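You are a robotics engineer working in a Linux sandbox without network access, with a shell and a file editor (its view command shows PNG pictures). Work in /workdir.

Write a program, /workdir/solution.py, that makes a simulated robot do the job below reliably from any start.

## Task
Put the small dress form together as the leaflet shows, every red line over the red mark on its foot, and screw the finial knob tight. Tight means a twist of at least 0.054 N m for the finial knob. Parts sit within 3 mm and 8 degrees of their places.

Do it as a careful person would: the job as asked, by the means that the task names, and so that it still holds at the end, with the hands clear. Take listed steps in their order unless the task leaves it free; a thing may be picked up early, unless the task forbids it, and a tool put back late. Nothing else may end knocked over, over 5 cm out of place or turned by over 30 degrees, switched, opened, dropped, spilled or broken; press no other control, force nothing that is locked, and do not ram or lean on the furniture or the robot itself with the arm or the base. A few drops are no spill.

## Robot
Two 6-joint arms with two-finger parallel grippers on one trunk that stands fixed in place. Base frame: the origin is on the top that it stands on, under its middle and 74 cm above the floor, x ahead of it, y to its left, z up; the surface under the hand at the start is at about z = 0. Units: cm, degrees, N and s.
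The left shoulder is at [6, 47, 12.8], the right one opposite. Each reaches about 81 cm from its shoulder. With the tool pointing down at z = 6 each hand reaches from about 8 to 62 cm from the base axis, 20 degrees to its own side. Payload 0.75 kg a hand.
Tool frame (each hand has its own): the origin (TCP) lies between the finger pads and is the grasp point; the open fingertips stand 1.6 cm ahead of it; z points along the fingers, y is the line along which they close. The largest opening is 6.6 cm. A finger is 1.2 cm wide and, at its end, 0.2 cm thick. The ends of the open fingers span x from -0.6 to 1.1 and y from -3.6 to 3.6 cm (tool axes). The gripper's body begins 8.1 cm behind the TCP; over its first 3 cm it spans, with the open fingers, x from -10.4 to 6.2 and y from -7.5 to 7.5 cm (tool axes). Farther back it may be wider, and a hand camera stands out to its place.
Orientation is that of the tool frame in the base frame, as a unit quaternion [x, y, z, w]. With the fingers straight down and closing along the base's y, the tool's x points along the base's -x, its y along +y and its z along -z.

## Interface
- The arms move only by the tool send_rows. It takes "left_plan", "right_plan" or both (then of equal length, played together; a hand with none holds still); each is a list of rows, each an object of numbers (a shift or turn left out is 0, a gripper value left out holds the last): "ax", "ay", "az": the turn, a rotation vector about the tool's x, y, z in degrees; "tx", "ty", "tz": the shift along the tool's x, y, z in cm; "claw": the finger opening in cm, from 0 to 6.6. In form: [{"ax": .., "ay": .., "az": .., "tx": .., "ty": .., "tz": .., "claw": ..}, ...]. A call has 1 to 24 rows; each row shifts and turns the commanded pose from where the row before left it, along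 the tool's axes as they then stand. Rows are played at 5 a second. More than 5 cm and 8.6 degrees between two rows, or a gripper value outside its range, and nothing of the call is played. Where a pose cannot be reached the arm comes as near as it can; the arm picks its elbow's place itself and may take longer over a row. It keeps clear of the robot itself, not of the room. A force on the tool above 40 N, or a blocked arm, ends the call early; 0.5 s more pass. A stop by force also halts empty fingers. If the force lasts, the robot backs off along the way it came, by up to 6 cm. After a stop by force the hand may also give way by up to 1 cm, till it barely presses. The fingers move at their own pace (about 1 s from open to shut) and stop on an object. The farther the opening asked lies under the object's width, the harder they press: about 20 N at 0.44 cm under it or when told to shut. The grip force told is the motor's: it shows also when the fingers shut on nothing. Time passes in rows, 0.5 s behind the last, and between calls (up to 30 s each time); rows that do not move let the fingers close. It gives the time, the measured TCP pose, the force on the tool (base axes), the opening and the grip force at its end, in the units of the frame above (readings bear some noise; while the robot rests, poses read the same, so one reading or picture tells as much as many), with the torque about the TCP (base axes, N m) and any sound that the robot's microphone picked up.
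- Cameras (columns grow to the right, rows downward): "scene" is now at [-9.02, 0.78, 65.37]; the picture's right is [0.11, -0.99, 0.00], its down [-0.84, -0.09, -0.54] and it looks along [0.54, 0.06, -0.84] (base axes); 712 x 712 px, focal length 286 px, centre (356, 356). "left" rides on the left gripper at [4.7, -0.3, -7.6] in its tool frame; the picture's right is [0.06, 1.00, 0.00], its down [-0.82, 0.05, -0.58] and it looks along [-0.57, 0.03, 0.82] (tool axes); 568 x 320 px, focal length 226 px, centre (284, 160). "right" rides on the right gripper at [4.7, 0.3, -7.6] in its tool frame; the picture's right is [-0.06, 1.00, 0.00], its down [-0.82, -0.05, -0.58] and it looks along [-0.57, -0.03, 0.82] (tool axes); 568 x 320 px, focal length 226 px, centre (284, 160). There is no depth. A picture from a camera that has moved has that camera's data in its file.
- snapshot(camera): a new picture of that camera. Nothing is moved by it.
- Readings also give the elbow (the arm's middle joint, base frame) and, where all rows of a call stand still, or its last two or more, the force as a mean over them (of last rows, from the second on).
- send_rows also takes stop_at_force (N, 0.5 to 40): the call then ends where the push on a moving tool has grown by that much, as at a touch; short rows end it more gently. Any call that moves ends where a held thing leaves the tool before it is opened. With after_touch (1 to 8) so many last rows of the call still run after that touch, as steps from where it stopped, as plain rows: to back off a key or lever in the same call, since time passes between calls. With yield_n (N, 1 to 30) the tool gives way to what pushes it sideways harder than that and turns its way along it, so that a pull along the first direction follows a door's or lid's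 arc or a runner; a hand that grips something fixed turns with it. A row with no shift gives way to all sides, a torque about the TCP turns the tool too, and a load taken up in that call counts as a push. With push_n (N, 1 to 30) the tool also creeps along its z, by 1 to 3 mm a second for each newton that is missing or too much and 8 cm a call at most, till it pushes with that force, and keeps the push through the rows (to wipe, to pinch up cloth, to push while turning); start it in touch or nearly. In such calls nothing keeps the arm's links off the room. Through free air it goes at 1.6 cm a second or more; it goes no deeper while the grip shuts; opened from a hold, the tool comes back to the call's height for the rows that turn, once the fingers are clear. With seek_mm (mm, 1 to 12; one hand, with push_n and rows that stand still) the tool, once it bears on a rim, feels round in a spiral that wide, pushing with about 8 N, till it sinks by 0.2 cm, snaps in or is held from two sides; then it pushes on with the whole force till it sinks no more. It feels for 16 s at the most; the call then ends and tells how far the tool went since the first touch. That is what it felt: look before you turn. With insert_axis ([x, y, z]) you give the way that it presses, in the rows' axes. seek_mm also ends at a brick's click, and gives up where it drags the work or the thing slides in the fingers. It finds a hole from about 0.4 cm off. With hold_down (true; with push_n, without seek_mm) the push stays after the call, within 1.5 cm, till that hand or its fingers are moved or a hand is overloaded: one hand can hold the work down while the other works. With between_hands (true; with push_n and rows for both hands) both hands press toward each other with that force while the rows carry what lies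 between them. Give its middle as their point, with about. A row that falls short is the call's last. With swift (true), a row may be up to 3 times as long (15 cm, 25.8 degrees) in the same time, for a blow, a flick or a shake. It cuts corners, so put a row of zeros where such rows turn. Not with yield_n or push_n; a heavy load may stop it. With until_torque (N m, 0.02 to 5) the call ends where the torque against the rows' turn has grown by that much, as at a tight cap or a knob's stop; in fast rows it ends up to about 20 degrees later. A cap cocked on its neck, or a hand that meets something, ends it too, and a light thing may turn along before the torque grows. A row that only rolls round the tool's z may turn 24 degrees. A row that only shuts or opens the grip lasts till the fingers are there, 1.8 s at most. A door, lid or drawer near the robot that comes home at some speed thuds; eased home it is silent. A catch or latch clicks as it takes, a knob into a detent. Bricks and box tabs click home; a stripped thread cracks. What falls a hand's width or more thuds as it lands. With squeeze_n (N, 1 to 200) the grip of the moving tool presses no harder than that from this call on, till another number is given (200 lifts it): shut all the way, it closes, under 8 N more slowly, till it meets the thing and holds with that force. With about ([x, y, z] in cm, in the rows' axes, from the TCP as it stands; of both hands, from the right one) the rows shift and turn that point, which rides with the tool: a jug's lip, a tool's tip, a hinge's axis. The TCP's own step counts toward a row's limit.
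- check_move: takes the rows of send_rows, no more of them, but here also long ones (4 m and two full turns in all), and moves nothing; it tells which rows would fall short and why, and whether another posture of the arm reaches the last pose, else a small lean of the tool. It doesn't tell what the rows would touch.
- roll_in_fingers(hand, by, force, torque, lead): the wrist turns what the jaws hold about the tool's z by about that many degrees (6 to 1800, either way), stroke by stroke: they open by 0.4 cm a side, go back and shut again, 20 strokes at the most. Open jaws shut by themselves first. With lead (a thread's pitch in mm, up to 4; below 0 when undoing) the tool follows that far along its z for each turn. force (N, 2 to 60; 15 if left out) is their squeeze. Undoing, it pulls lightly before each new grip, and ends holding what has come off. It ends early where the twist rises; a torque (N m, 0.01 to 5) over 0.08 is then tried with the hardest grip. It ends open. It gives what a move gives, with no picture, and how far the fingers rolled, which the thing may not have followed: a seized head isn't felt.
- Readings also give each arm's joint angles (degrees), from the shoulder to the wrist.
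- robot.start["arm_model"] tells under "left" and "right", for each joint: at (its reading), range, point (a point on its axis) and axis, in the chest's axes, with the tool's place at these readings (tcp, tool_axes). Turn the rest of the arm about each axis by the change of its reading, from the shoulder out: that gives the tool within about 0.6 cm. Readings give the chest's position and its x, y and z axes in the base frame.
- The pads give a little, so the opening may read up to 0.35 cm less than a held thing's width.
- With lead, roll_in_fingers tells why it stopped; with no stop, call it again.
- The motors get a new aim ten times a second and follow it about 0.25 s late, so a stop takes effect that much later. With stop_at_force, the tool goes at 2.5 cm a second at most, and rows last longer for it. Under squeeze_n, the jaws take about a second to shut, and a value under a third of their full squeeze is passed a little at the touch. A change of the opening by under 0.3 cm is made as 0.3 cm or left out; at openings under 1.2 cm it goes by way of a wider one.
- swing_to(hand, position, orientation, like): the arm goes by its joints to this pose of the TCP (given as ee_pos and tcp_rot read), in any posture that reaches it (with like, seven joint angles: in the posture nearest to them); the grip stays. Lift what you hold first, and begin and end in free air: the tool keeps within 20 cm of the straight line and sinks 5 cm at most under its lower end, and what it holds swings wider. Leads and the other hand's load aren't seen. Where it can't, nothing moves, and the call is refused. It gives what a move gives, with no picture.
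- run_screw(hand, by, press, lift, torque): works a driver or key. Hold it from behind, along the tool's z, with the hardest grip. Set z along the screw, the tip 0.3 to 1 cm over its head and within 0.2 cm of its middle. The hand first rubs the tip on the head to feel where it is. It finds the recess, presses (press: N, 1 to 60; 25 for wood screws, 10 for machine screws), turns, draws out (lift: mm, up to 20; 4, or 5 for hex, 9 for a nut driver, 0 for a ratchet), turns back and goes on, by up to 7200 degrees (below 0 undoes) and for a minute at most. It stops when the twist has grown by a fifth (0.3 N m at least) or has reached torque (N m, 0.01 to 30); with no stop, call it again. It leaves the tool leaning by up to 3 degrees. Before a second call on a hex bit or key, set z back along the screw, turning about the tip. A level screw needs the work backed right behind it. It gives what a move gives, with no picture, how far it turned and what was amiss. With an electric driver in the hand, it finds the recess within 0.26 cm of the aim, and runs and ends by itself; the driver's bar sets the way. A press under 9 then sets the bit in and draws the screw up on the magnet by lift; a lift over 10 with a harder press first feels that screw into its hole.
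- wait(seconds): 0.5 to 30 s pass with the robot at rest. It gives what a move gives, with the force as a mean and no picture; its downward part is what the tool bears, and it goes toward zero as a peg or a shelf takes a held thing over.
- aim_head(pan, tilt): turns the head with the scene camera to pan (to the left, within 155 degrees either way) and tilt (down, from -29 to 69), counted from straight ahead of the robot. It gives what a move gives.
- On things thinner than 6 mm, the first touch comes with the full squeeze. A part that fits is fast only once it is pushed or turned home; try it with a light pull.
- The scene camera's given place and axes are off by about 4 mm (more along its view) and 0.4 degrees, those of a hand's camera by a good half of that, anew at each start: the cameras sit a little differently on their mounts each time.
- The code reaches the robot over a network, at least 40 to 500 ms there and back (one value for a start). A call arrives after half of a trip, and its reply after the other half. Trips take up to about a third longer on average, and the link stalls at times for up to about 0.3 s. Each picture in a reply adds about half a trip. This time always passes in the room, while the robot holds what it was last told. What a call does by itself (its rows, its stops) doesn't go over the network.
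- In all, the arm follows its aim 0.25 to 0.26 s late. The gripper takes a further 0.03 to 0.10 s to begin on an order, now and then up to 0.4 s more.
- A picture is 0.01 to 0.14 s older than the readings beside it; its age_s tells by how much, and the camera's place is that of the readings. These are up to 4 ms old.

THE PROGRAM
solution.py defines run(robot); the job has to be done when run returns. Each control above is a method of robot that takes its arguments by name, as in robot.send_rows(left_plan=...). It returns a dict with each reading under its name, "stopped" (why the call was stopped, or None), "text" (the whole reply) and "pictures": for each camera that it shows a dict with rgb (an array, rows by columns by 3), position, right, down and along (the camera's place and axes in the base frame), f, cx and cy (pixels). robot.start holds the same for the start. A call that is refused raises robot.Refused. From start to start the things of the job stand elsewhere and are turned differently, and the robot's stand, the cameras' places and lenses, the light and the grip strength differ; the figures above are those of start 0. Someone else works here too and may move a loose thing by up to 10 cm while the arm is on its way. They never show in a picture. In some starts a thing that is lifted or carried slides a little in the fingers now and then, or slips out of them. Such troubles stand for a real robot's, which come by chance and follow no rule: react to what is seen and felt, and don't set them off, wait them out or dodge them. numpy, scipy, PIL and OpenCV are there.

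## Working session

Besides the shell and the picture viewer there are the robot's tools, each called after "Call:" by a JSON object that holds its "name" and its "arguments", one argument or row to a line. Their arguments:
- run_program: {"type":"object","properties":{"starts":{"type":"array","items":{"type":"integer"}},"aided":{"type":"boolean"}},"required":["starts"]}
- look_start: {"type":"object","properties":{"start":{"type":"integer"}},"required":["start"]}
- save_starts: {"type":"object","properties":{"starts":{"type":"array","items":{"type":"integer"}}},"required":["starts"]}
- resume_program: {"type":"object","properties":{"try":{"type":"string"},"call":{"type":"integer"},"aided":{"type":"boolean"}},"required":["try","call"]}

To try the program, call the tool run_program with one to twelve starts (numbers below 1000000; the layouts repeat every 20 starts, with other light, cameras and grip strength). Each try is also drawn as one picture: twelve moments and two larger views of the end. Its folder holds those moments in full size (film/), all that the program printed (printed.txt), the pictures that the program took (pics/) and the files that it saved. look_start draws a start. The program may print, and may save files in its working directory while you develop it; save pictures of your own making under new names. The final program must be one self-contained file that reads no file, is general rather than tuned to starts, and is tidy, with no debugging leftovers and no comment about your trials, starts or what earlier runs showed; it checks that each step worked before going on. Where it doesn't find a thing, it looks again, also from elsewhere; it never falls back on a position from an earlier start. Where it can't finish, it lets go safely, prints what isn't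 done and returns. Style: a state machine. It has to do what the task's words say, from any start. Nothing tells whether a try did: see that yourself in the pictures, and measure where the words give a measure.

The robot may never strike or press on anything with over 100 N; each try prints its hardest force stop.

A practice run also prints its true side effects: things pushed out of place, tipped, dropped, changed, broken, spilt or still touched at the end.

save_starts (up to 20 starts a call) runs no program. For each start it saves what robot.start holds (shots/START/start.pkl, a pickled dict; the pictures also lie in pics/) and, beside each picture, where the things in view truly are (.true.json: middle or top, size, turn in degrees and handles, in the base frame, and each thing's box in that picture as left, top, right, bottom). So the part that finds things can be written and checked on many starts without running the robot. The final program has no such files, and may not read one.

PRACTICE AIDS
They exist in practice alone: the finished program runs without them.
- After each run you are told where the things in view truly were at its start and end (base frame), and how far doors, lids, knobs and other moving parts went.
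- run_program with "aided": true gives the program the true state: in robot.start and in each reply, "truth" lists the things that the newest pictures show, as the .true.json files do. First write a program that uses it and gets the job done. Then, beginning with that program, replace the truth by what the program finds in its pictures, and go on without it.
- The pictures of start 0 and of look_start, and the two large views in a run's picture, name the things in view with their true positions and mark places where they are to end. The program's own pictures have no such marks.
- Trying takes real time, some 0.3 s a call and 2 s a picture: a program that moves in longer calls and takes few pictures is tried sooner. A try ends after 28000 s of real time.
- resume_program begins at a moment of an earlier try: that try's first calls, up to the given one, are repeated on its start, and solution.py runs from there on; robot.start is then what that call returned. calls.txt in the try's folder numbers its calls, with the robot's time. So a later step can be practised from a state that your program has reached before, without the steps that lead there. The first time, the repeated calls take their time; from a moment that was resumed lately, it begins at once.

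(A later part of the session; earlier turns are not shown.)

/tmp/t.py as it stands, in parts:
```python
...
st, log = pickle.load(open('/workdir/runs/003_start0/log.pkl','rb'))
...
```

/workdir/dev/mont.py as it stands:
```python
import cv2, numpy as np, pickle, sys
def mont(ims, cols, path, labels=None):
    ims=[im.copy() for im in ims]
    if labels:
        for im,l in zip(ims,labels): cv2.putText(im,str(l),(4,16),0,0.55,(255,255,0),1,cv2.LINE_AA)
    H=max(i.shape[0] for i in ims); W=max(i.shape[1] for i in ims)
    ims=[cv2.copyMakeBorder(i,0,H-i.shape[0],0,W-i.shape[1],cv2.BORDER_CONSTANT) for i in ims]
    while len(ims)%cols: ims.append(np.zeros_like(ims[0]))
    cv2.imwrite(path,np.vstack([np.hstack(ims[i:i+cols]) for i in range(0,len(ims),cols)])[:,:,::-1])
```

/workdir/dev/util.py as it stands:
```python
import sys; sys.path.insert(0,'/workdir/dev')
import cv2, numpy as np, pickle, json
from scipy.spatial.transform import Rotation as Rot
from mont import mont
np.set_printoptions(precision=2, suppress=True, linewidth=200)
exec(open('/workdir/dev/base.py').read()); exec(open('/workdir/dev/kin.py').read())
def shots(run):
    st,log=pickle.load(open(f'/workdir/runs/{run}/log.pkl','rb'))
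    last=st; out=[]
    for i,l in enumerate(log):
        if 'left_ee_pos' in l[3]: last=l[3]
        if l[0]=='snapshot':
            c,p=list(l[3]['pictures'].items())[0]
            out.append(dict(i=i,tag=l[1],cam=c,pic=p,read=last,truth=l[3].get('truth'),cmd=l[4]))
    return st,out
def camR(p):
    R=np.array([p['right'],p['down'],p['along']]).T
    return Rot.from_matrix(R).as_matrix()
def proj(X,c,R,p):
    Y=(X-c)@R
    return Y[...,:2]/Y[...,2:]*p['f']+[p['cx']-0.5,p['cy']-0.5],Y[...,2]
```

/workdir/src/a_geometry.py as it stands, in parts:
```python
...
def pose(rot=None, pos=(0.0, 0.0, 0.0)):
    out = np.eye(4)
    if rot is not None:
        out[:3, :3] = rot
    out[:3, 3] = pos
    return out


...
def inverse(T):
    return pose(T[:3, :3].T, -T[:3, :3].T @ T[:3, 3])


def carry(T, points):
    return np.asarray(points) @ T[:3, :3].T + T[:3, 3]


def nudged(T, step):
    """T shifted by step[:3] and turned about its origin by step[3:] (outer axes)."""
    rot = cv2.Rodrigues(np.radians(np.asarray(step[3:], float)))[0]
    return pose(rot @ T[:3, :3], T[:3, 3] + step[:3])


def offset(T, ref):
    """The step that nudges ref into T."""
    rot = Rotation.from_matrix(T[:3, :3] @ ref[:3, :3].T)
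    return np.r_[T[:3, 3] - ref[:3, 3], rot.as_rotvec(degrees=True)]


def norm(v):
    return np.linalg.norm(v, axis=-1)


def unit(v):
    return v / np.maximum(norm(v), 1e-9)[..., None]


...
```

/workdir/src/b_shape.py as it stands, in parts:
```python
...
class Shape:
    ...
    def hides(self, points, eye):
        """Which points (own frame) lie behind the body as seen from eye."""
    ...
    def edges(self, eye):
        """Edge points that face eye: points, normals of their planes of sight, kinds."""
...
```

View /workdir/pics/m_fing.png

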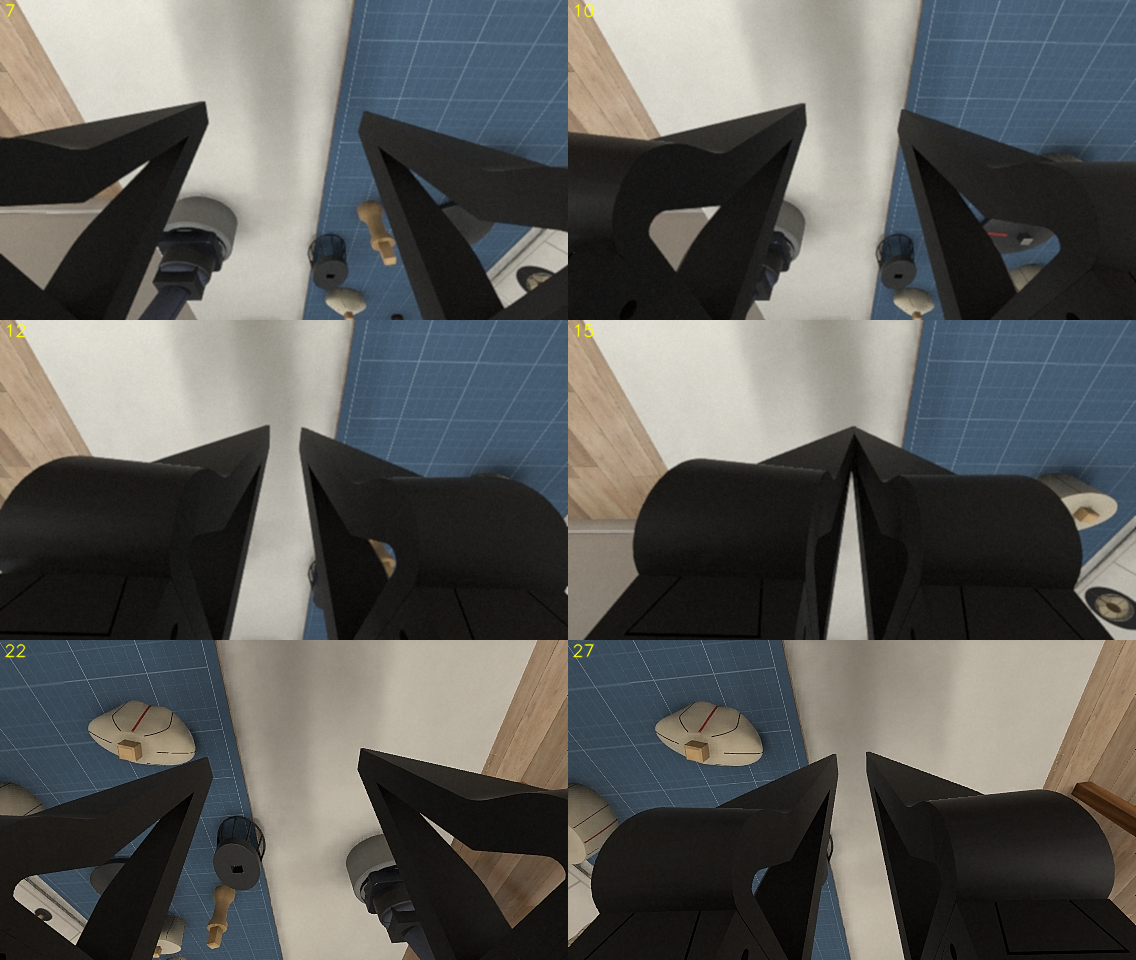

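View /workdir/pics/m_grip2.png

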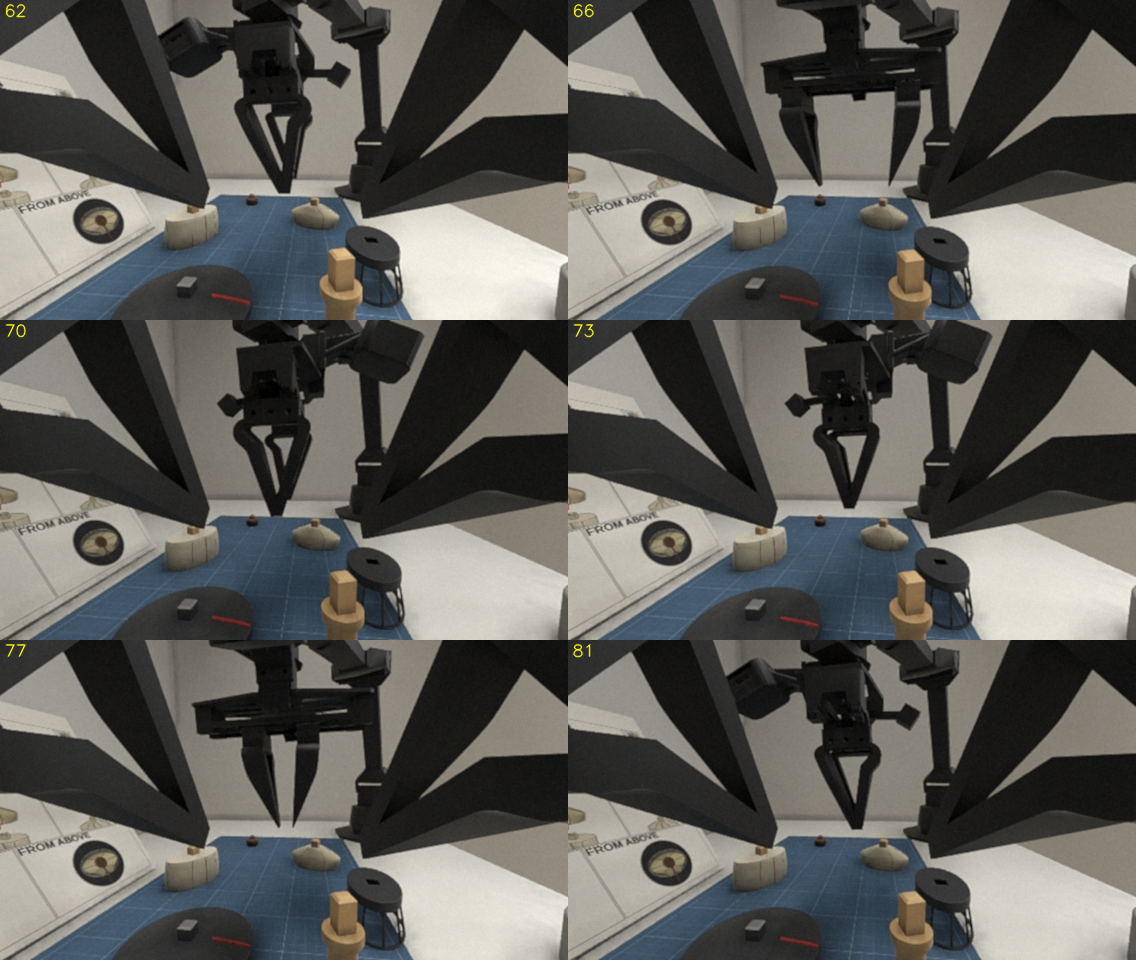

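```bash
cd /workdir && cat > /tmp/m2.py <<'E'
exec(open('/workdir/dev/util.py').read())
import glob
st,S=shots('007_start19')
T={t['name']:t for t in st['truth']}
for t in st['truth']: print(t)
ims=[];lab=[]
for s in S[1:]:
    im=s['pic']['rgb'][::-1,::-1]
    ims.append(cv2.resize(im[150:320,194:374],None,fx=1.3,fy=1.3,interpolation=cv2.INTER_CUBIC)); lab.append(f"{s['i']} {s['tag']}")
mont(ims,6,'/workdir/pics/m7.png',lab)
def ld(n): return cv2.imread(glob.glob(f'/workdir/runs/006_start19/pics/{n:03d}_*.png')[0])[:,:,::-1]
ns=sorted(int(os.path.basename(f)[:3]) for f in glob.glob('/workdir/runs/006_start19/pics/*_right.png'))
ns=[n for n in ns if n>=90]
mont([cv2.resize(ld(n)[::-1,::-1][150:320,174:394],None,fx=1.1,fy=1.1,interpolation=cv2.INTER_CUBIC) for n in ns],6,'/workdir/pics/m6.png',ns)
E
python /tmp/m2.py
```

```text
{'name': 'dress form foot', 'centre': [35.9, -0.6, 2.3], 'size': [11.2, 11.2, 2.8], 'yaw': -92.0, 'tilt': 0, 'foot_top_z': [0.9, 3.7]}
{'name': 'turned column', 'centre': [23.6, 3.2, 4.8], 'size': [3.2, 3.2, 7.8], 'yaw': 106.0, 'tilt': 0, 'foot_top_z': [0.9, 8.7]}
{'name': 'hem cage', 'centre': [18.7, -6.7, 3.0], 'size': [9.3, 6.1, 4.2], 'yaw': 86.0, 'tilt': 0, 'foot_top_z': [0.9, 5.1]}
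{'name': 'hip section', 'centre': [42.3, -14.7, 3.5], 'size': [8.6, 5.5, 5.2], 'yaw': -114.0, 'tilt': 0, 'foot_top_z': [0.9, 6.1]}
{'name': 'waist section', 'centre': [41.1, 27.6, 3.2], 'size': [7.9, 5.1, 4.6], 'yaw': -126.0, 'tilt': 0, 'foot_top_z': [0.9, 5.5]}
{'name': 'bust section', 'centre': [35.7, 10.0, 3.6], 'size': [7.3, 5.4, 5.4], 'yaw': -11.0, 'tilt': 0, 'foot_top_z': [0.9, 6.3]}
{'name': 'shoulder section', 'centre': [23.8, -21.7, 3.2], 'size': [8.5, 5.1, 4.6], 'yaw': -20.0, 'tilt': 0, 'foot_top_z': [0.9, 5.5]}
{'name': 'neck section', 'centre': [39.9, 36.4, 2.5], 'size': [2.7, 2.7, 3.2], 'yaw': 137.0, 'tilt': 0, 'foot_top_z': [0.9, 4.1]}
{'name': 'finial knob', 'centre': [37.3, -32.4, 2.2], 'size': [2.7, 2.7, 2.5], 'yaw': 84.0, 'tilt': 0, 'foot_top_z': [0.9, 3.4]}
{'name': 'dress form work board', 'centre': [32.9, -0.5, 0.5], 'size': [80.0, 32.0, 0.9], 'yaw': -92.0, 'tilt': 0, 'foot_top_z': [0.0, 0.9]}
{'name': 'dress form leaflet', 'centre': [61.5, 1.0, 13.3], 'size': [42.0, 19.3, 26.5], 'yaw': -90.0, 'tilt': 0, 'foot_top_z': [0.0, 26.5]}
```

View /workdir/pics/m7.png

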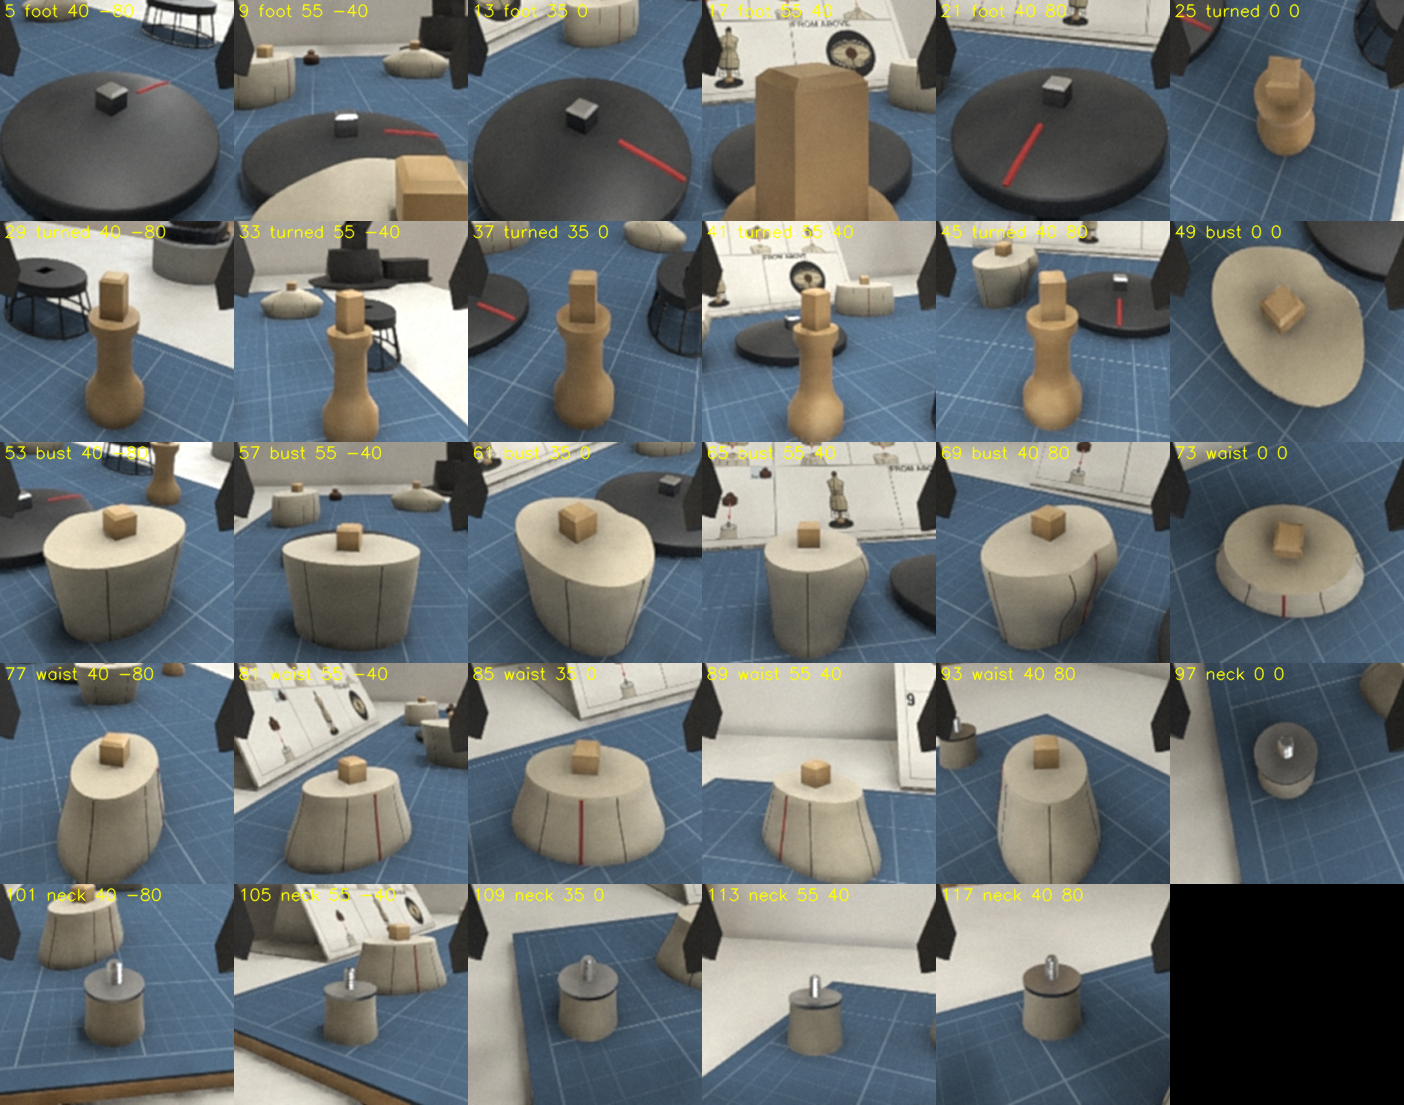

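View /workdir/pics/m6.png

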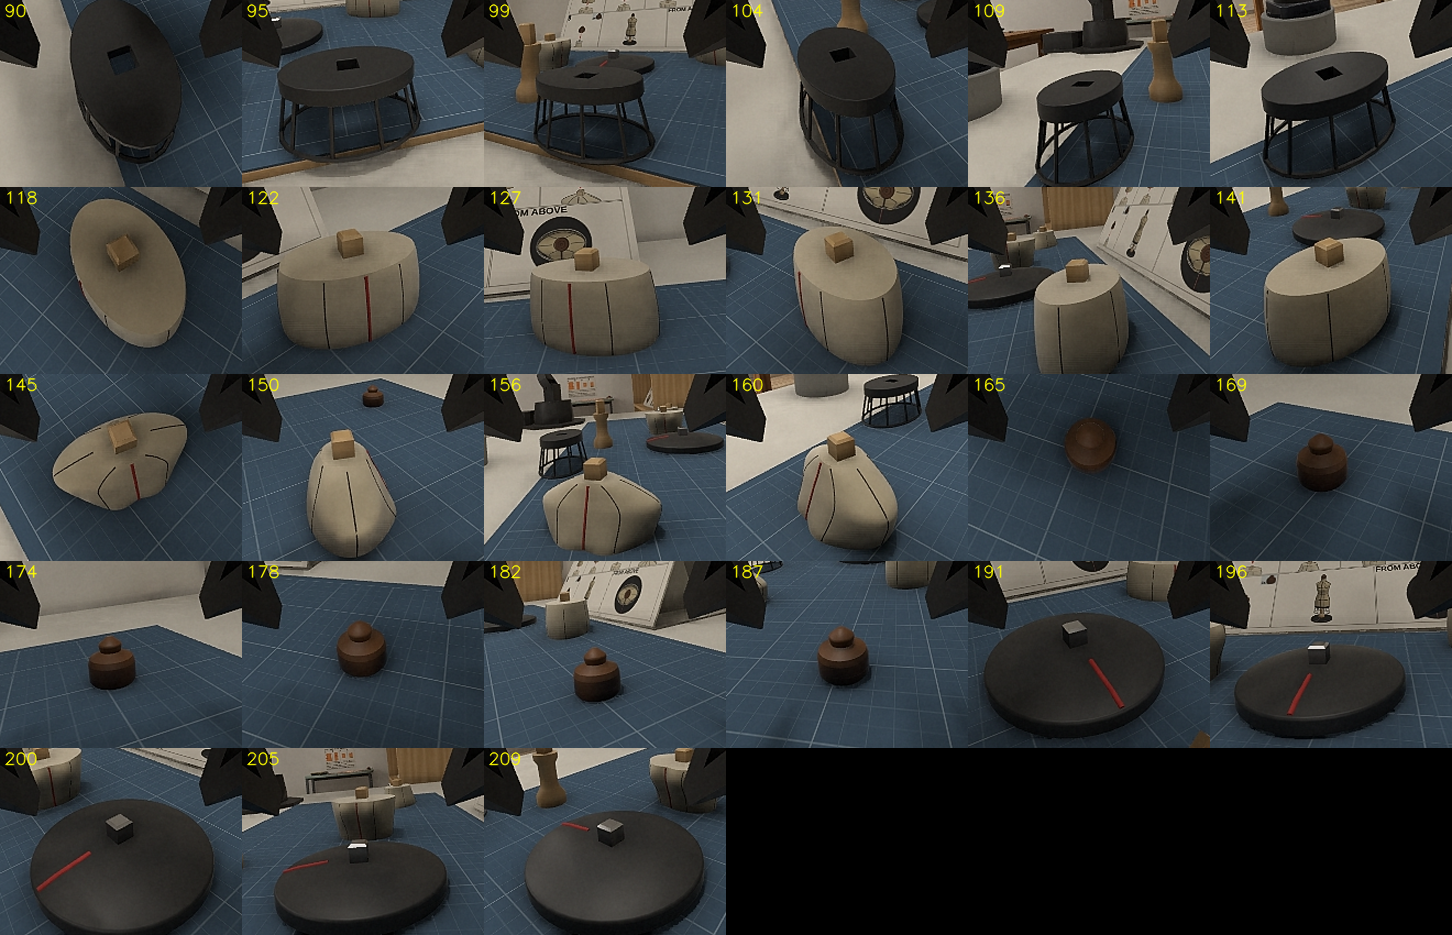

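```bash
cd /workdir && cat runs/006_start19/pics/095_right.json; echo; python - <<'E'
import pickle, numpy as np
st=pickle.load(open('/workdir/shots/0/start.pkl','rb'))
for k,v in st.items():
    if k=='pictures':
        for c,p in v.items(): print(c,{a:(b if a!='rgb' else (b.shape,b.dtype)) for a,b in p.items()})
    elif k=='text': print(k,len(v))
    else: print(k,v)
E
cat runs/007_start19/calls.txt | head -8
```

```text
{"position": [5.02, -4.87, 12.43], "right": [0.1693, 0.9849, 0.0371], "down": [0.2501, -0.0793, 0.965], "along": [0.9533, -0.1542, -0.2598], "f": 225.7, "cx": 284.0, "cy": 160.0, "age_s": 0.046}
stopped None
text 716
clock 0.0
left_ee_pos [32.64, 13.33, 22.16]
left_tcp_rot [0.003, 1.0, 0.007, -0.005]
left_contact_force [-0.1, 0.1, 1.0]
left_wrist_torque [0.05, 0.01, 0.02]
left_width 6.6
left_finger_force 0.0
left_joint angles [51.7, 14.6, 0.0, 72.0, 0.0, 94.4, 51.3]
left_elbow [14.3, 36.51, 40.28]
right_ee_pos [32.09, -14.61, 22.19]
right_tcp_rot [-0.003, 1.0, -0.006, -0.004]
right_contact_force [0.7, 0.6, 0.3]
right_wrist_torque [0.0, 0.0, 0.0]
right_width 6.6
right_finger_force 0.0
right_joint angles [51.2, 11.7, 0.0, 76.0, 0.0, 93.1, 50.8]
right_elbow [13.49, -37.71, 40.98]
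chest position [-0.01, 0.01, 12.82]
chest axes [[1.0, 0.0, 0.0], [0.0, 1.0, 0.0], [0.0, 0.0, 1.0]]
head pan, tilt [6.4, 57.3]
scene {'position': array([-9.02,  0.78, 65.37]), 'right': array([ 0.1106, -0.9939,  0.    ]), 'down': array([-0.8365, -0.0931, -0.5401]), 'along': array([ 0.5368,  0.0597, -0.8416]), 'f': 286.4, 'cx': 356.0, 'cy': 356.0, 'age_s': 0.053, 'rgb': ((712, 712, 3), dtype('uint8'))}
right {'position': array([ 27.54, -14.27,  29.76]), 'right': array([ 0.0545,  0.9984, -0.0122]), 'down': array([ 0.8212, -0.0378,  0.5694]), 'along': array([ 0.568 , -0.041 , -0.8219]), 'f': 225.7, 'cx': 284.0, 'cy': 160.0, 'age_s': 0.053, 'rgb': ((320, 568, 3), dtype('uint8'))}
left {'position': array([27.97, 12.95, 29.76]), 'right': array([-0.055 ,  0.9984,  0.0137]), 'down': array([0.8223, 0.0375, 0.5677]), 'along': array([ 0.5663,  0.0425, -0.8231]), 'f': 225.7, 'cx': 284.0, 'cy': 160.0, 'age_s': 0.042, 'rgb': ((320, 568, 3), dtype('uint8'))}
arm_model {'left': {'at': [51.68, 14.59, 0.0, 71.99, 0.03, 94.4, 51.33], 'range': [[-175.0, 175.0], [-104.0, 70.0], [0.0, 0.0], [2.0, 178.0], [-175.0, 175.0], [-105.0, 126.0], [-175.0, 175.0]], 'point': [[6.0, 47.0, -4.8], [6.0, 47.0, 0.0], [6.0, 47.0, 0.0], [14.26, 36.55, 27.54], [26.64, 20.88, 28.73], [32.83, 13.05, 29.32], [32.71, 13.19, 18.85]], 'axis': [[0.0, 0.0, -1.0], [0.7846, 0.6201, 0.0], [0.0, 0.0, 0.0], [0.7846, 0.6201, 0.0], [-0.619, 0.7832, -0.0596], [0.7846, 0.62, -0.0004], [0.011, -0.0133, 0.9999]], 'slides': [False, False, False, False, False, False, False], 'tcp': [32.62, 13.32, 9.35], 'tool_axes': [[-0.9999, 0.0052, 0.0103], [0.0054, 0.9999, 0.0132], [-0.0102, 0.0133, -0.9999]]}, 'right': {'at': [51.18, 11.72, 0.0, 75.99, -0.03, 93.15, 50.83], 'range': [[-175.0, 175.0], [-104.0, 70.0], [0.0, 0.0], [2.0, 178.0], [-175.0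, 175.0], [-105.0, 126.0], [-175.0, 175.0]], 'point': [[6.0, -47.0, -4.8], [6.0, -47.0, 0.0], [6.0, -47.0, 0.0], [13.48, -37.71, 28.17], [26.0, -22.14, 28.96], [32.27, -14.35, 29.36], [32.17, -14.48, 18.89]], 'axis': [[0.0, 0.0, 1.0], [-0.7792, 0.6268, 0.0], [0.0, 0.0, 0.0], [-0.7792, 0.6268, 0.0], [0.6263, 0.7785, 0.0399], [-0.7791, 0.6268, -0.0005], [-0.0091, -0.0121, -0.9999]], 'slides': [False, False, False, False, False, False, False], 'tcp': [32.09, -14.59, 9.39], 'tool_axes': [[-1.0, -0.0053, 0.0083], [-0.0054, 0.9999, -0.012], [-0.0083, -0.0121, -0.9999]]}}
1 3.0 s send_rows
2 5.3 s send_rows
3 5.5 s snapshot
4 10.1 s send_rows
5 11.2 s send_rows
6 11.3 s snapshot
7 12.5 s send_rows
8 14.4 s send_rows
```

```bash
cd /workdir && python - <<'E'
import pickle, numpy as np
from scipy.spatial.transform import Rotation as Rot
for s in range(20):
    st=pickle.load(open(f'/workdir/shots/{s}/start.pkl','rb'))
    o=[]
    for h in ('left','right'):
        m=st['arm_model'][h]; p=st['pictures'][h]
        R=Rot.from_quat(st[h+'_tcp_rot']).as_matrix()
        o.append((m['point'][1], np.round(R.T@(p['position']-np.array(st[h+'_ee_pos'])),2).tolist(), p['f'], np.round(R.T@p['along'],3).tolist(), np.round(R.T@p['right'],3).tolist()))
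    print(s,*o[0],*o[1],st['chest position'])
E
cat > src/c_view.py <<'E'
# ----------------------------------------------------------------------------
# Matching a shape to a picture
# ----------------------------------------------------------------------------

STEP = 0.5  # pixels between the samples across an edge
PIXEL_NOISE = 0.6


def sample(image, spots):
    flat = np.ascontiguousarray(spots.reshape(len(spots), -1, 2), np.float32)
    values = cv2.remap(image, flat, None, cv2.INTER_LINEAR, borderMode=cv2.BORDER_REPLICATE)
    return values.reshape(spots.shape[:-1] + image.shape[2:])


def redness(tone):
    return tone[..., 0] - tone[..., 1]


def blueness(tone):
    return tone[..., 2] - tone[..., 0]


@dataclass
class Marks:
    """Edge points of a shape as a camera should see them (camera frame)."""
    points: np.ndarray
    planes: np.ndarray
    kinds: np.ndarray

    def __getitem__(self, keep):
        return Marks(self.points[keep], self.planes[keep], self.kinds[keep])

    @property
    def across(self):
        return unit(self.planes[:, :2])


@dataclass
class Fit:
    pose: np.ndarray  # of the shape, in the camera frame
    information: np.ndarray  # what the picture alone tells about that pose
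    pull: np.ndarray  # the gradient that goes with the information
    marks: Marks
    support: np.ndarray  # from 0 to 1 for each mark

    def share(self, *kinds):
        chosen = np.isin(self.marks.kinds, kinds or (OUTLINE, DARK_LINE, RED_LINE, LIGHT_LINE))
        return self.support[chosen].sum() / (chosen.sum() + 3)


class View:
    def __init__(self, picture):
        self.rgb = np.ascontiguousarray(picture["rgb"], np.uint8)
        self.focal = picture["f"]
        self.middle = np.array([picture["cx"], picture["cy"]]) - 0.5
        axes = np.array([picture["right"], picture["down"], picture["along"]]).T
        self.told = pose(Rotation.from_matrix(axes).as_matrix(), picture["position"])
        self.tone = np.log(cv2.GaussianBlur(self.rgb.astype(np.float32), (0, 0), 0.6) + 25)
        self.covered = np.zeros(self.rgb.shape[:2], np.uint8)

    def project(self, points):
        return points[..., :2] / np.maximum(points[..., 2:], 0.5) * self.focal + self.middle

    def shows(self, points):
        spots = np.rint(self.project(points)).astype(int)
        limit = np.array(self.covered.shape[::-1]) - 4
        inside = ((spots > 2) & (spots < limit)).all(-1) & (points[..., 2] > 2)
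        spots = np.clip(spots, 0, limit)
        return inside & (self.covered[spots[..., 1], spots[..., 0]] == 0)

    def cover(self, corners):
        """Rules out the region of a convex body, given by its corners in the camera frame."""
        if (corners[:, 2] > 0.5).all():
            hull = cv2.convexHull(np.rint(self.project(corners)).astype(np.int32))
            cv2.fillConvexPoly(self.covered, hull, 1)
            cv2.polylines(self.covered, [hull], True, 1, 5)

    def marks(self, shape, place, others=(), gap=2.5):
        """The visible edge points of shape at place; others are (shape, place) that may hide it."""
        points, planes, kinds = shape.edges(inverse(place)[:3, 3])
        marks = Marks(carry(place, points), planes @ place[:3, :3].T, kinds)
        marks = marks[self.shows(marks.points)]
        cells = np.floor(self.project(marks.points) / gap) @ (8, 8192) + marks.kinds
        marks = marks[np.unique(cells, return_index=True)[1]]
        for body, where in [(shape, place), *others]:
            back = inverse(where)
            marks = marks[~body.hides(carry(back, marks.points), back[:3, 3])]
        return marks

    def peaks(self, marks, reach):
        """Places and strengths of the edges and lines that lie across each mark."""
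        pad = 7
        count = 2 * int(reach / STEP) + 3
        steps = (np.arange(count + 2 * pad) - (count - 1) / 2 - pad) * STEP
        across = marks.across
        spots = self.project(marks.points)[:, None] + steps[:, None] * across[:, None]
        along = (across @ [[0, 1], [-1, 0]])[:, None]
        tone = sum(sample(self.tone, spots + k * along) for k in (-1, 0, 1)) / 3

        def at(values, k):
            return values[:, pad + k:pad + k + count]

        shape = norm(at(tone, 2) - at(tone, -2))
        strength = np.minimum(1.5 * shape, norm(at(tone, 5) - at(tone, -5)))
        on_board = blueness(at(tone, -5)) > BLUE
        strength[on_board & (marks.kinds == OUTLINE)[:, None]] *= 0.3
        for kind, values, side, gain in ((DARK_LINE, -tone.mean(2), 4, 1.5),
                                         (RED_LINE, redness(tone), 7, 1.5),
                                         (LIGHT_LINE, tone[..., :2].mean(2), 5, 2.0)):
            rows = marks.kinds == kind
            values = values[rows]
            core = (at(values, -1) + at(values, 0) + at(values, 1)) / 3
            shape[rows] = core - (at(values, -side) + at(values, side)) / 2
            strength[rows] = gain * (core - np.maximum(at(values, -side), at(values, side)))
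        strength[~(blueness(at(tone, 6) + at(tone, -6)) > 2 * BLUE)
                 & (marks.kinds == LIGHT_LINE)[:, None]] = 0
        left, mid, right = shape[:, :-2], shape[:, 1:-1], shape[:, 2:]
        top = (mid > left) & (mid >= right)
        finer = 0.5 * (left - right) / np.minimum(left - 2 * mid + right, -1e-6)
        places = steps[pad + 1:-pad - 1] + STEP * np.where(top, finer, 0)
        strength = np.maximum(strength[:, 1:-1], 0) ** 2
        return places, top * strength / (strength + 0.08 ** 2)

    def slopes(self, marks, origin):
        """How far each mark moves across its edge for a pose step of the shape at origin."""
        scale = self.focal / marks.points[:, 2] / norm(marks.planes[:, :2])
        push = marks.planes * scale[:, None]
        return np.c_[push, np.radians(np.cross(marks.points - origin, push))]

    def best_guess(self, marks, place, covariance, rng):
        """The step within covariance that brings the marks nearest to edges."""
        slopes = self.slopes(marks, place[:3, 3])
        doubt = np.sqrt(((slopes @ covariance) * slopes).sum(1))
        reach = float(np.clip(2.5 * np.quantile(doubt, 0.8), 3, 40))
        places, strengths = self.peaks(marks, reach)
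        root = np.linalg.cholesky(covariance + 1e-9 * np.eye(6))
        slopes = slopes @ root
        draws = rng.normal(size=(600, 6)) * rng.uniform(0.2, 1.3, (600, 1))
        draws[0] = 0
        columns = np.arange(len(slopes))
        for blur in np.geomspace(max(reach / 6, 1), 0.8, 4):
            width = 2 * int(3 * blur / STEP) + 1
            bell = np.exp(-0.5 * ((np.arange(width) - width // 2) * STEP / blur) ** 2)
            score = np.zeros_like(strengths)
            padded = np.pad(strengths, ((0, 0), (width // 2, width // 2)))
            for k in range(width):
                np.maximum(score, bell[k] * padded[:, k:k + score.shape[1]], out=score)
            score[:, [0, -1]] = 0
            cells = np.rint(draws @ slopes.T / STEP).astype(int) + score.shape[1] // 2
            total = score[columns, np.clip(cells, 0, score.shape[1] - 1)].sum(1)
            best = draws[np.argsort((draws ** 2).sum(1) - total)[:20]]
            local = np.linalg.inv(np.eye(6) + slopes.T @ slopes / len(slopes) / (0.6 * blur) ** 2)
            draws = np.repeat(best, 20, 0) + rng.normal(size=(400, 6)) @ np.linalg.cholesky(local).T
            draws[::20] = best
        return root @ best[0]

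    def fit(self, shape, expected, covariance, others=()):
        """Fits shape near the expected pose. Gives None where too little of it is in view."""
        marks = self.marks(shape, expected, others, gap=4)
        if len(marks.kinds) < 12:
            return None
        place = nudged(expected, self.best_guess(marks, expected, covariance, np.random.default_rng(0)))
        prior = np.linalg.inv(covariance + 1e-9 * np.eye(6))
        for widths in ((2.5, 2.0, 1.5, 1.2), (1.2, 1.0, 0.8, 0.8)):
            marks = self.marks(shape, place, others)
            if len(marks.kinds) < 12:
                return None
            places, strengths = self.peaks(marks, 2.5 * widths[0])
            slopes = self.slopes(marks, place[:3, 3])
            rows, step, start = np.arange(len(slopes)), np.zeros(6), offset(place, expected)
            for width in widths:
                misses = places - (slopes @ step)[:, None]
                weights = strengths * np.exp(-0.5 * (misses / width) ** 2)
                chosen = weights.argmax(1)
                support = weights[rows, chosen]
                weighted = slopes.T * support / PIXEL_NOISE ** 2
                information, pull = weighted @ slopes, weighted @ places[rows, chosen]
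                step = np.linalg.solve(information + prior, pull - prior @ start)
            place = nudged(place, step)
        return Fit(place, information, pull - information @ step, marks, support)
E
sed -i 's/^PIXEL_NOISE = 0.6/PIXEL_NOISE = 0.6\nBLUE = 0.17/' src/c_view.py
cat > dev/load.py <<'E'
import glob, json, pickle, os, sys, time
for _f in sorted(glob.glob('/workdir/src/[a-y]_*.py')): exec(compile(open(_f).read(), _f, 'exec'))
sys.path.insert(0,'/workdir/dev')
from mont import mont
np.set_printoptions(precision=2, suppress=True, linewidth=200)
def loadpic(path):
    p=json.load(open(path[:-4]+'.json')); p['rgb']=cv2.imread(path)[:,:,::-1].copy(); return p
COL=[(0,255,0),(255,255,0),(0,255,255),(255,0,255),(255,255,255)]
def draw(view,marksets,box=None,z=3,flip=True,sup=None):
    H,W=view.rgb.shape[:2]
    if box is None:
        uv=np.vstack([view.project(m.points) for m in marksets]); lo=uv.min(0)-12; hi=uv.max(0)+12
        box=(int(max(lo[0],0)),int(max(lo[1],0)),int(min(hi[0],W)),int(min(hi[1],H)))
    if z>20: z=z/max(box[2]-box[0],box[3]-box[1])
    im=(255*(view.rgb[box[1]:box[3],box[0]:box[2]]/255.)**0.7).astype(np.uint8)
    im=cv2.resize(im,None,fx=z,fy=z,interpolation=cv2.INTER_CUBIC)
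    for j,m in enumerate(marksets):
        for i,(p,k) in enumerate(zip((view.project(m.points)-box[:2]+.5)*z-.5,m.kinds)):
            c=COL[k] if sup is None or sup[j][i]>0.3 else (255,0,0)
            cv2.circle(im,(int(round(p[0])),int(round(p[1]))),1,c,-1)
    return np.ascontiguousarray(im[::-1,::-1]) if flip else im
E
cat > /tmp/t1.py <<'E'
exec(open('/workdir/dev/load.py').read())
# blueness statistics over the start pictures
for s in range(20):
    st=pickle.load(open(f'/workdir/shots/{s}/start.pkl','rb')); o=[]
    for c in ('scene','left','right'):
        v=View(st['pictures'][c]); b=blueness(v.tone); m=b>0.12
        br=v.rgb.mean(2)>120
        o.append(f"{c} board {np.quantile(b[m],[.1,.5,.9])} rgb {np.median(v.rgb[m],0)} light {np.quantile(b[br],[.5,.95])}")
    print(s,*o)
E
python /tmp/t1.py
```

```text
0 [6.0, 47.0, 0.0] [4.74, -0.3, -7.56] 225.7 [-0.574, 0.034, 0.818] [0.061, 0.998, 0.001] [6.0, -47.0, 0.0] [4.61, 0.28, -7.54] 225.7 [-0.574, -0.035, 0.818] [-0.061, 0.998, -0.0] [-0.01, 0.01, 12.82]
1 [6.0, 47.0, 0.0] [4.67, -0.3, -7.55] 225.7 [-0.573, 0.035, 0.819] [0.059, 0.998, -0.001] [6.0, -47.0, 0.0] [4.74, 0.36, -7.53] 225.7 [-0.573, -0.035, 0.818] [-0.061, 0.998, -0.0] [-0.03, 0.0, 12.81]
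2 [6.0, 47.0, 0.0] [4.73, -0.33, -7.57] 225.7 [-0.573, 0.034, 0.819] [0.06, 0.998, 0.001] [6.0, -47.0, 0.0] [4.59, 0.33, -7.56] 225.7 [-0.575, -0.034, 0.818] [-0.059, 0.998, 0.001] [0.0, 0.01, 12.8]
3 [6.0, 47.0, 0.0] [4.7, -0.3, -7.54] 225.7 [-0.575, 0.036, 0.818] [0.058, 0.998, -0.003] [6.0, -47.0, 0.0] [4.7, 0.17, -7.56] 225.7 [-0.575, -0.036, 0.817] [-0.064, 0.998, -0.001] [-0.0, -0.02, 12.79]
4 [6.0, 47.0, 0.0] [4.7, -0.29, -7.56] 225.7 [-0.574, 0.035, 0.818] [0.062, 0.998, 0.001] [6.0, -47.0, 0.0] [4.66, 0.19, -7.58] 225.7 [-0.576, -0.035, 0.817] [-0.06, 0.998, 0.001] [0.01, 0.01, 12.81]
5 [6.0, 47.0, 0.0] [4.73, -0.27, -7.55] 225.7 [-0.574, 0.035, 0.818] [0.06, 0.998, -0.001] [6.0, -47.0, 0.0] [4.67, 0.34, -7.58] 225.7 [-0.572, -0.035, 0.819] [-0.061, 0.998, 0.0] [-0.01, 0.0, 12.79]
6 [6.0, 47.0, 0.0] [4.69, -0.28, -7.56] 225.7 [-0.575, 0.037, 0.818] [0.062, 0.998, -0.001] [6.0, -47.0, 0.0] [4.69, 0.18, -7.53] 225.7 [-0.575, -0.033, 0.817] [-0.059, 0.998, -0.002] [0.0, -0.0, 12.8]
7 [6.0, 47.0, 0.0] [4.69, -0.26, -7.58] 225.7 [-0.575, 0.035, 0.818] [0.058, 0.998, -0.001] [6.0, -47.0, 0.0] [4.79, 0.27, -7.57] 225.7 [-0.574, -0.034, 0.818] [-0.06, 0.998, -0.0] [0.01, 0.03, 12.82]
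8 [6.0, 47.0, 0.0] [4.7, -0.29, -7.56] 225.7 [-0.572, 0.035, 0.819] [0.059, 0.998, -0.001] [6.0, -47.0, 0.0] [4.6, 0.34, -7.56] 225.7 [-0.571, -0.036, 0.82] [-0.062, 0.998, 0.001] [0.02, -0.0, 12.8]
9 [6.0, 47.0, 0.0] [4.74, -0.29, -7.55] 225.7 [-0.574, 0.036, 0.818] [0.06, 0.998, -0.001] [6.0, -47.0, 0.0] [4.59, 0.23, -7.54] 225.7 [-0.575, -0.035, 0.818] [-0.06, 0.998, -0.0] [-0.02, -0.0, 12.8]
10 [6.0, 47.0, 0.0] [4.7, -0.31, -7.54] 225.7 [-0.573, 0.038, 0.818] [0.062, 0.998, -0.002] [6.0, -47.0, 0.0] [4.7, 0.36, -7.52] 225.7 [-0.574, -0.033, 0.818] [-0.058, 0.998, -0.001] [-0.02, -0.01, 12.81]
11 [6.0, 47.0, 0.0] [4.68, -0.29, -7.54] 225.7 [-0.572, 0.034, 0.819] [0.059, 0.998, 0.0] [6.0, -47.0, 0.0] [4.7, 0.39, -7.55] 225.7 [-0.572, -0.035, 0.819] [-0.061, 0.998, 0.0] [0.0, -0.0, 12.81]
12 [6.0, 47.0, 0.0] [4.73, -0.29, -7.55] 225.7 [-0.575, 0.036, 0.818] [0.061, 0.998, -0.001] [6.0, -47.0, 0.0] [4.67, 0.19, -7.53] 225.7 [-0.575, -0.033, 0.817] [-0.06, 0.998, -0.002] [-0.03, -0.01, 12.78]
13 [6.0, 47.0, 0.0] [4.68, -0.28, -7.53] 225.7 [-0.573, 0.036, 0.819] [0.06, 0.998, -0.002] [6.0, -47.0, 0.0] [4.79, 0.32, -7.56] 225.7 [-0.573, -0.035, 0.819] [-0.061, 0.998, -0.0] [0.0, 0.01, 12.8]
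14 [6.0, 47.0, 0.0] [4.68, -0.24, -7.52] 225.7 [-0.574, 0.034, 0.818] [0.06, 0.998, 0.001] [6.0, -47.0, 0.0] [4.8, 0.22, -7.52] 225.7 [-0.574, -0.035, 0.818] [-0.061, 0.998, -0.001] [0.02, 0.02, 12.8]
15 [6.0, 47.0, 0.0] [4.72, -0.3, -7.56] 225.7 [-0.574, 0.037, 0.818] [0.06, 0.998, -0.002] [6.0, -47.0, 0.0] [4.63, 0.19, -7.56] 225.7 [-0.575, -0.032, 0.818] [-0.059, 0.998, -0.003] [-0.02, 0.01, 12.8]
16 [6.0, 47.0, 0.0] [4.72, -0.31, -7.53] 225.7 [-0.575, 0.034, 0.817] [0.057, 0.998, -0.001] [6.0, -47.0, 0.0] [4.73, 0.27, -7.46] 225.7 [-0.574, -0.033, 0.818] [-0.061, 0.998, -0.003] [0.01, -0.02, 12.79]
17 [6.0, 47.0, 0.0] [4.7, -0.26, -7.56] 225.7 [-0.574, 0.037, 0.818] [0.062, 0.998, -0.001] [6.0, -47.0, 0.0] [4.77, 0.23, -7.59] 225.7 [-0.574, -0.035, 0.818] [-0.06, 0.998, 0.0] [-0.0, -0.0, 12.8]
18 [6.0, 47.0, 0.0] [4.72, -0.3, -7.57] 225.7 [-0.574, 0.036, 0.818] [0.062, 0.998, -0.0] [6.0, -47.0, 0.0] [4.69, 0.39, -7.54] 225.7 [-0.574, -0.035, 0.818] [-0.06, 0.998, 0.0] [0.01, 0.01, 12.79]
19 [6.0, 47.0, 0.0] [4.73, -0.24, -7.56] 225.7 [-0.572, 0.034, 0.819] [0.06, 0.998, 0.0] [6.0, -47.0, 0.0] [4.78, 0.2, -7.54] 225.7 [-0.573, -0.034, 0.819] [-0.059, 0.998, -0.0] [-0.02, 0.01, 12.8]
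0 scene board [0.25 0.29 0.31] rgb [62. 79. 92.] light [-0.13 -0.11] left board [0.26 0.31 0.32] rgb [ 76.  98. 113.] light [-0.13 -0.11] right board [0.3  0.34 0.37] rgb [ 68.  89. 106.] light [-0.08 -0.07]
1 scene board [0.13 0.36 0.4 ] rgb [55. 69. 90.] light [-0.07 -0.03] left board [0.38 0.42 0.45] rgb [53. 71. 93.] light [-0.01  0.01] right board [0.32 0.36 0.38] rgb [ 70.  89. 112.] light [-0.07 -0.06]
2 scene board [0.25 0.29 0.31] rgb [52. 68. 78.] light [-0.12 -0.11] left board [0.25 0.28 0.3 ] rgb [61. 79. 90.] light [-0.15 -0.12] right board [0.22 0.26 0.27] rgb [69. 86. 96.] light [-0.17 -0.16]
3 scene board [0.14 0.36 0.39] rgb [49. 66. 81.] light [-0.06 -0.03] left board [0.2  0.25 0.27] rgb [61. 75. 86.] light [-0.19 -0.16] right board [0.3  0.35 0.37] rgb [ 69.  91. 109.] light [-0.08 -0.06]
4 scene board [0.28 0.33 0.35] rgb [57. 75. 90.] light [-0.08 -0.07] left board [0.27 0.32 0.33] rgb [58. 75. 90.] light [-0.11 -0.09] right board [0.26 0.3  0.33] rgb [48. 62. 75.] light [-0.11 -0.09]
5 scene board [0.24 0.33 0.36] rgb [48. 63. 77.] light [-0.08 -0.06] left board [0.32 0.36 0.38] rgb [52. 68. 85.] light [-0.07 -0.05] right board [0.34 0.39 0.41] rgb [ 64.  85. 107.] light [-0.03 -0.01]
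6 scene board [0.28 0.33 0.35] rgb [61. 77. 94.] light [-0.09 -0.08] left board [0.36 0.39 0.41] rgb [59. 79. 99.] light [-0.03 -0.02] right board [0.3  0.34 0.36] rgb [62. 81. 98.] light [-0.09 -0.07]
7 scene board [0.27 0.31 0.33] rgb [64. 83. 96.] light [-0.14 -0.1 ] left board [0.24 0.27 0.3 ] rgb [67. 86. 97.] light [-0.16 -0.13] right board [0.18 0.21 0.23] rgb [ 80.  95. 106.] light [-0.22 -0.16]
8 scene board [0.2  0.23 0.24] rgb [65. 80. 89.] light [-0.2  -0.18] left board [0.28 0.32 0.34] rgb [60. 80. 93.] light [-0.11 -0.09] right board [0.28 0.32 0.34] rgb [58. 76. 91.] light [-0.1  -0.09]
9 scene board [0.18 0.35 0.37] rgb [ 66.  88. 105.] light [-0.09 -0.06] left board [0.27 0.31 0.32] rgb [ 74.  94. 111.] light [-0.13 -0.1 ] right board [0.27 0.32 0.34] rgb [ 71.  92. 107.] light [-0.11 -0.1 ]
10 scene board [0.27 0.31 0.32] rgb [ 68.  86. 101.] light [-0.12 -0.1 ] left board [0.24 0.28 0.29] rgb [69. 84. 99.] light [-0.16 -0.14] right board [0.32 0.36 0.38] rgb [56. 74. 90.] light [-0.06 -0.05]
11 scene board [0.14 0.37 0.4 ] rgb [49. 67. 83.] light [-0.05 -0.02] left board [0.33 0.37 0.39] rgb [ 71.  96. 115.] light [-0.08 -0.05] right board [0.31 0.35 0.37] rgb [ 71.  93. 112.] light [-0.08 -0.06]
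12 scene board [0.25 0.3  0.32] rgb [63. 80. 93.] light [-0.12 -0.1 ] left board [0.25 0.28 0.3 ] rgb [ 72.  89. 104.] light [-0.15 -0.12] right board [0.23 0.27 0.29] rgb [ 84. 103. 118.] light [-0.16 -0.13]
13 scene board [0.25 0.29 0.31] rgb [58. 73. 87.] light [-0.12 -0.11] left board [0.31 0.35 0.37] rgb [ 62.  82. 100.] light [-0.07 -0.06] right board [0.3  0.34 0.36] rgb [58. 76. 93.] light [-0.08 -0.07]
14 scene board [0.27 0.31 0.34] rgb [44. 56. 70.] light [-0.1  -0.08] left board [0.28 0.32 0.35] rgb [52. 67. 82.] light [-0.1  -0.08] right board [0.33 0.37 0.39] rgb [57. 75. 95.] light [-0.04 -0.03]
15 scene board [0.22 0.25 0.27] rgb [49. 60. 70.] light [-0.16 -0.14] left board [0.23 0.27 0.29] rgb [54. 68. 78.] light [-0.16 -0.14] right board [0.27 0.3  0.32] rgb [ 67.  87. 100.] light [-0.13 -0.11]
16 scene board [0.22 0.26 0.27] rgb [69. 87. 97.] light [-0.16 -0.14] left board [0.24 0.28 0.3 ] rgb [ 70.  89. 101.] light [-0.15 -0.13] right board [0.24 0.29 0.31] rgb [ 75.  95. 109.] light [-0.14 -0.12]
17 scene board [0.24 0.28 0.29] rgb [61. 78. 89.] light [-0.15 -0.13] left board [0.26 0.3  0.31] rgb [59. 76. 88.] light [-0.13 -0.11] right board [0.28 0.32 0.34] rgb [ 68.  88. 103.] light [-0.1  -0.09]
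18 scene board [0.15 0.37 0.41] rgb [55. 73. 91.] light [-0.05 -0.03] left board [0.36 0.41 0.44] rgb [ 61.  83. 104.] light [-0.02 -0.  ] right board [0.39 0.44 0.47] rgb [ 59.  83. 106.] light [0.01 0.03]
19 scene board [0.27 0.35 0.36] rgb [ 66.  86. 104.] light [-0.08 -0.06] left board [0.3  0.35 0.37] rgb [ 65.  84. 102.] light [-0.07 -0.06] right board [0.25 0.29 0.31] rgb [59. 75. 88.] light [-0.13 -0.12]
```

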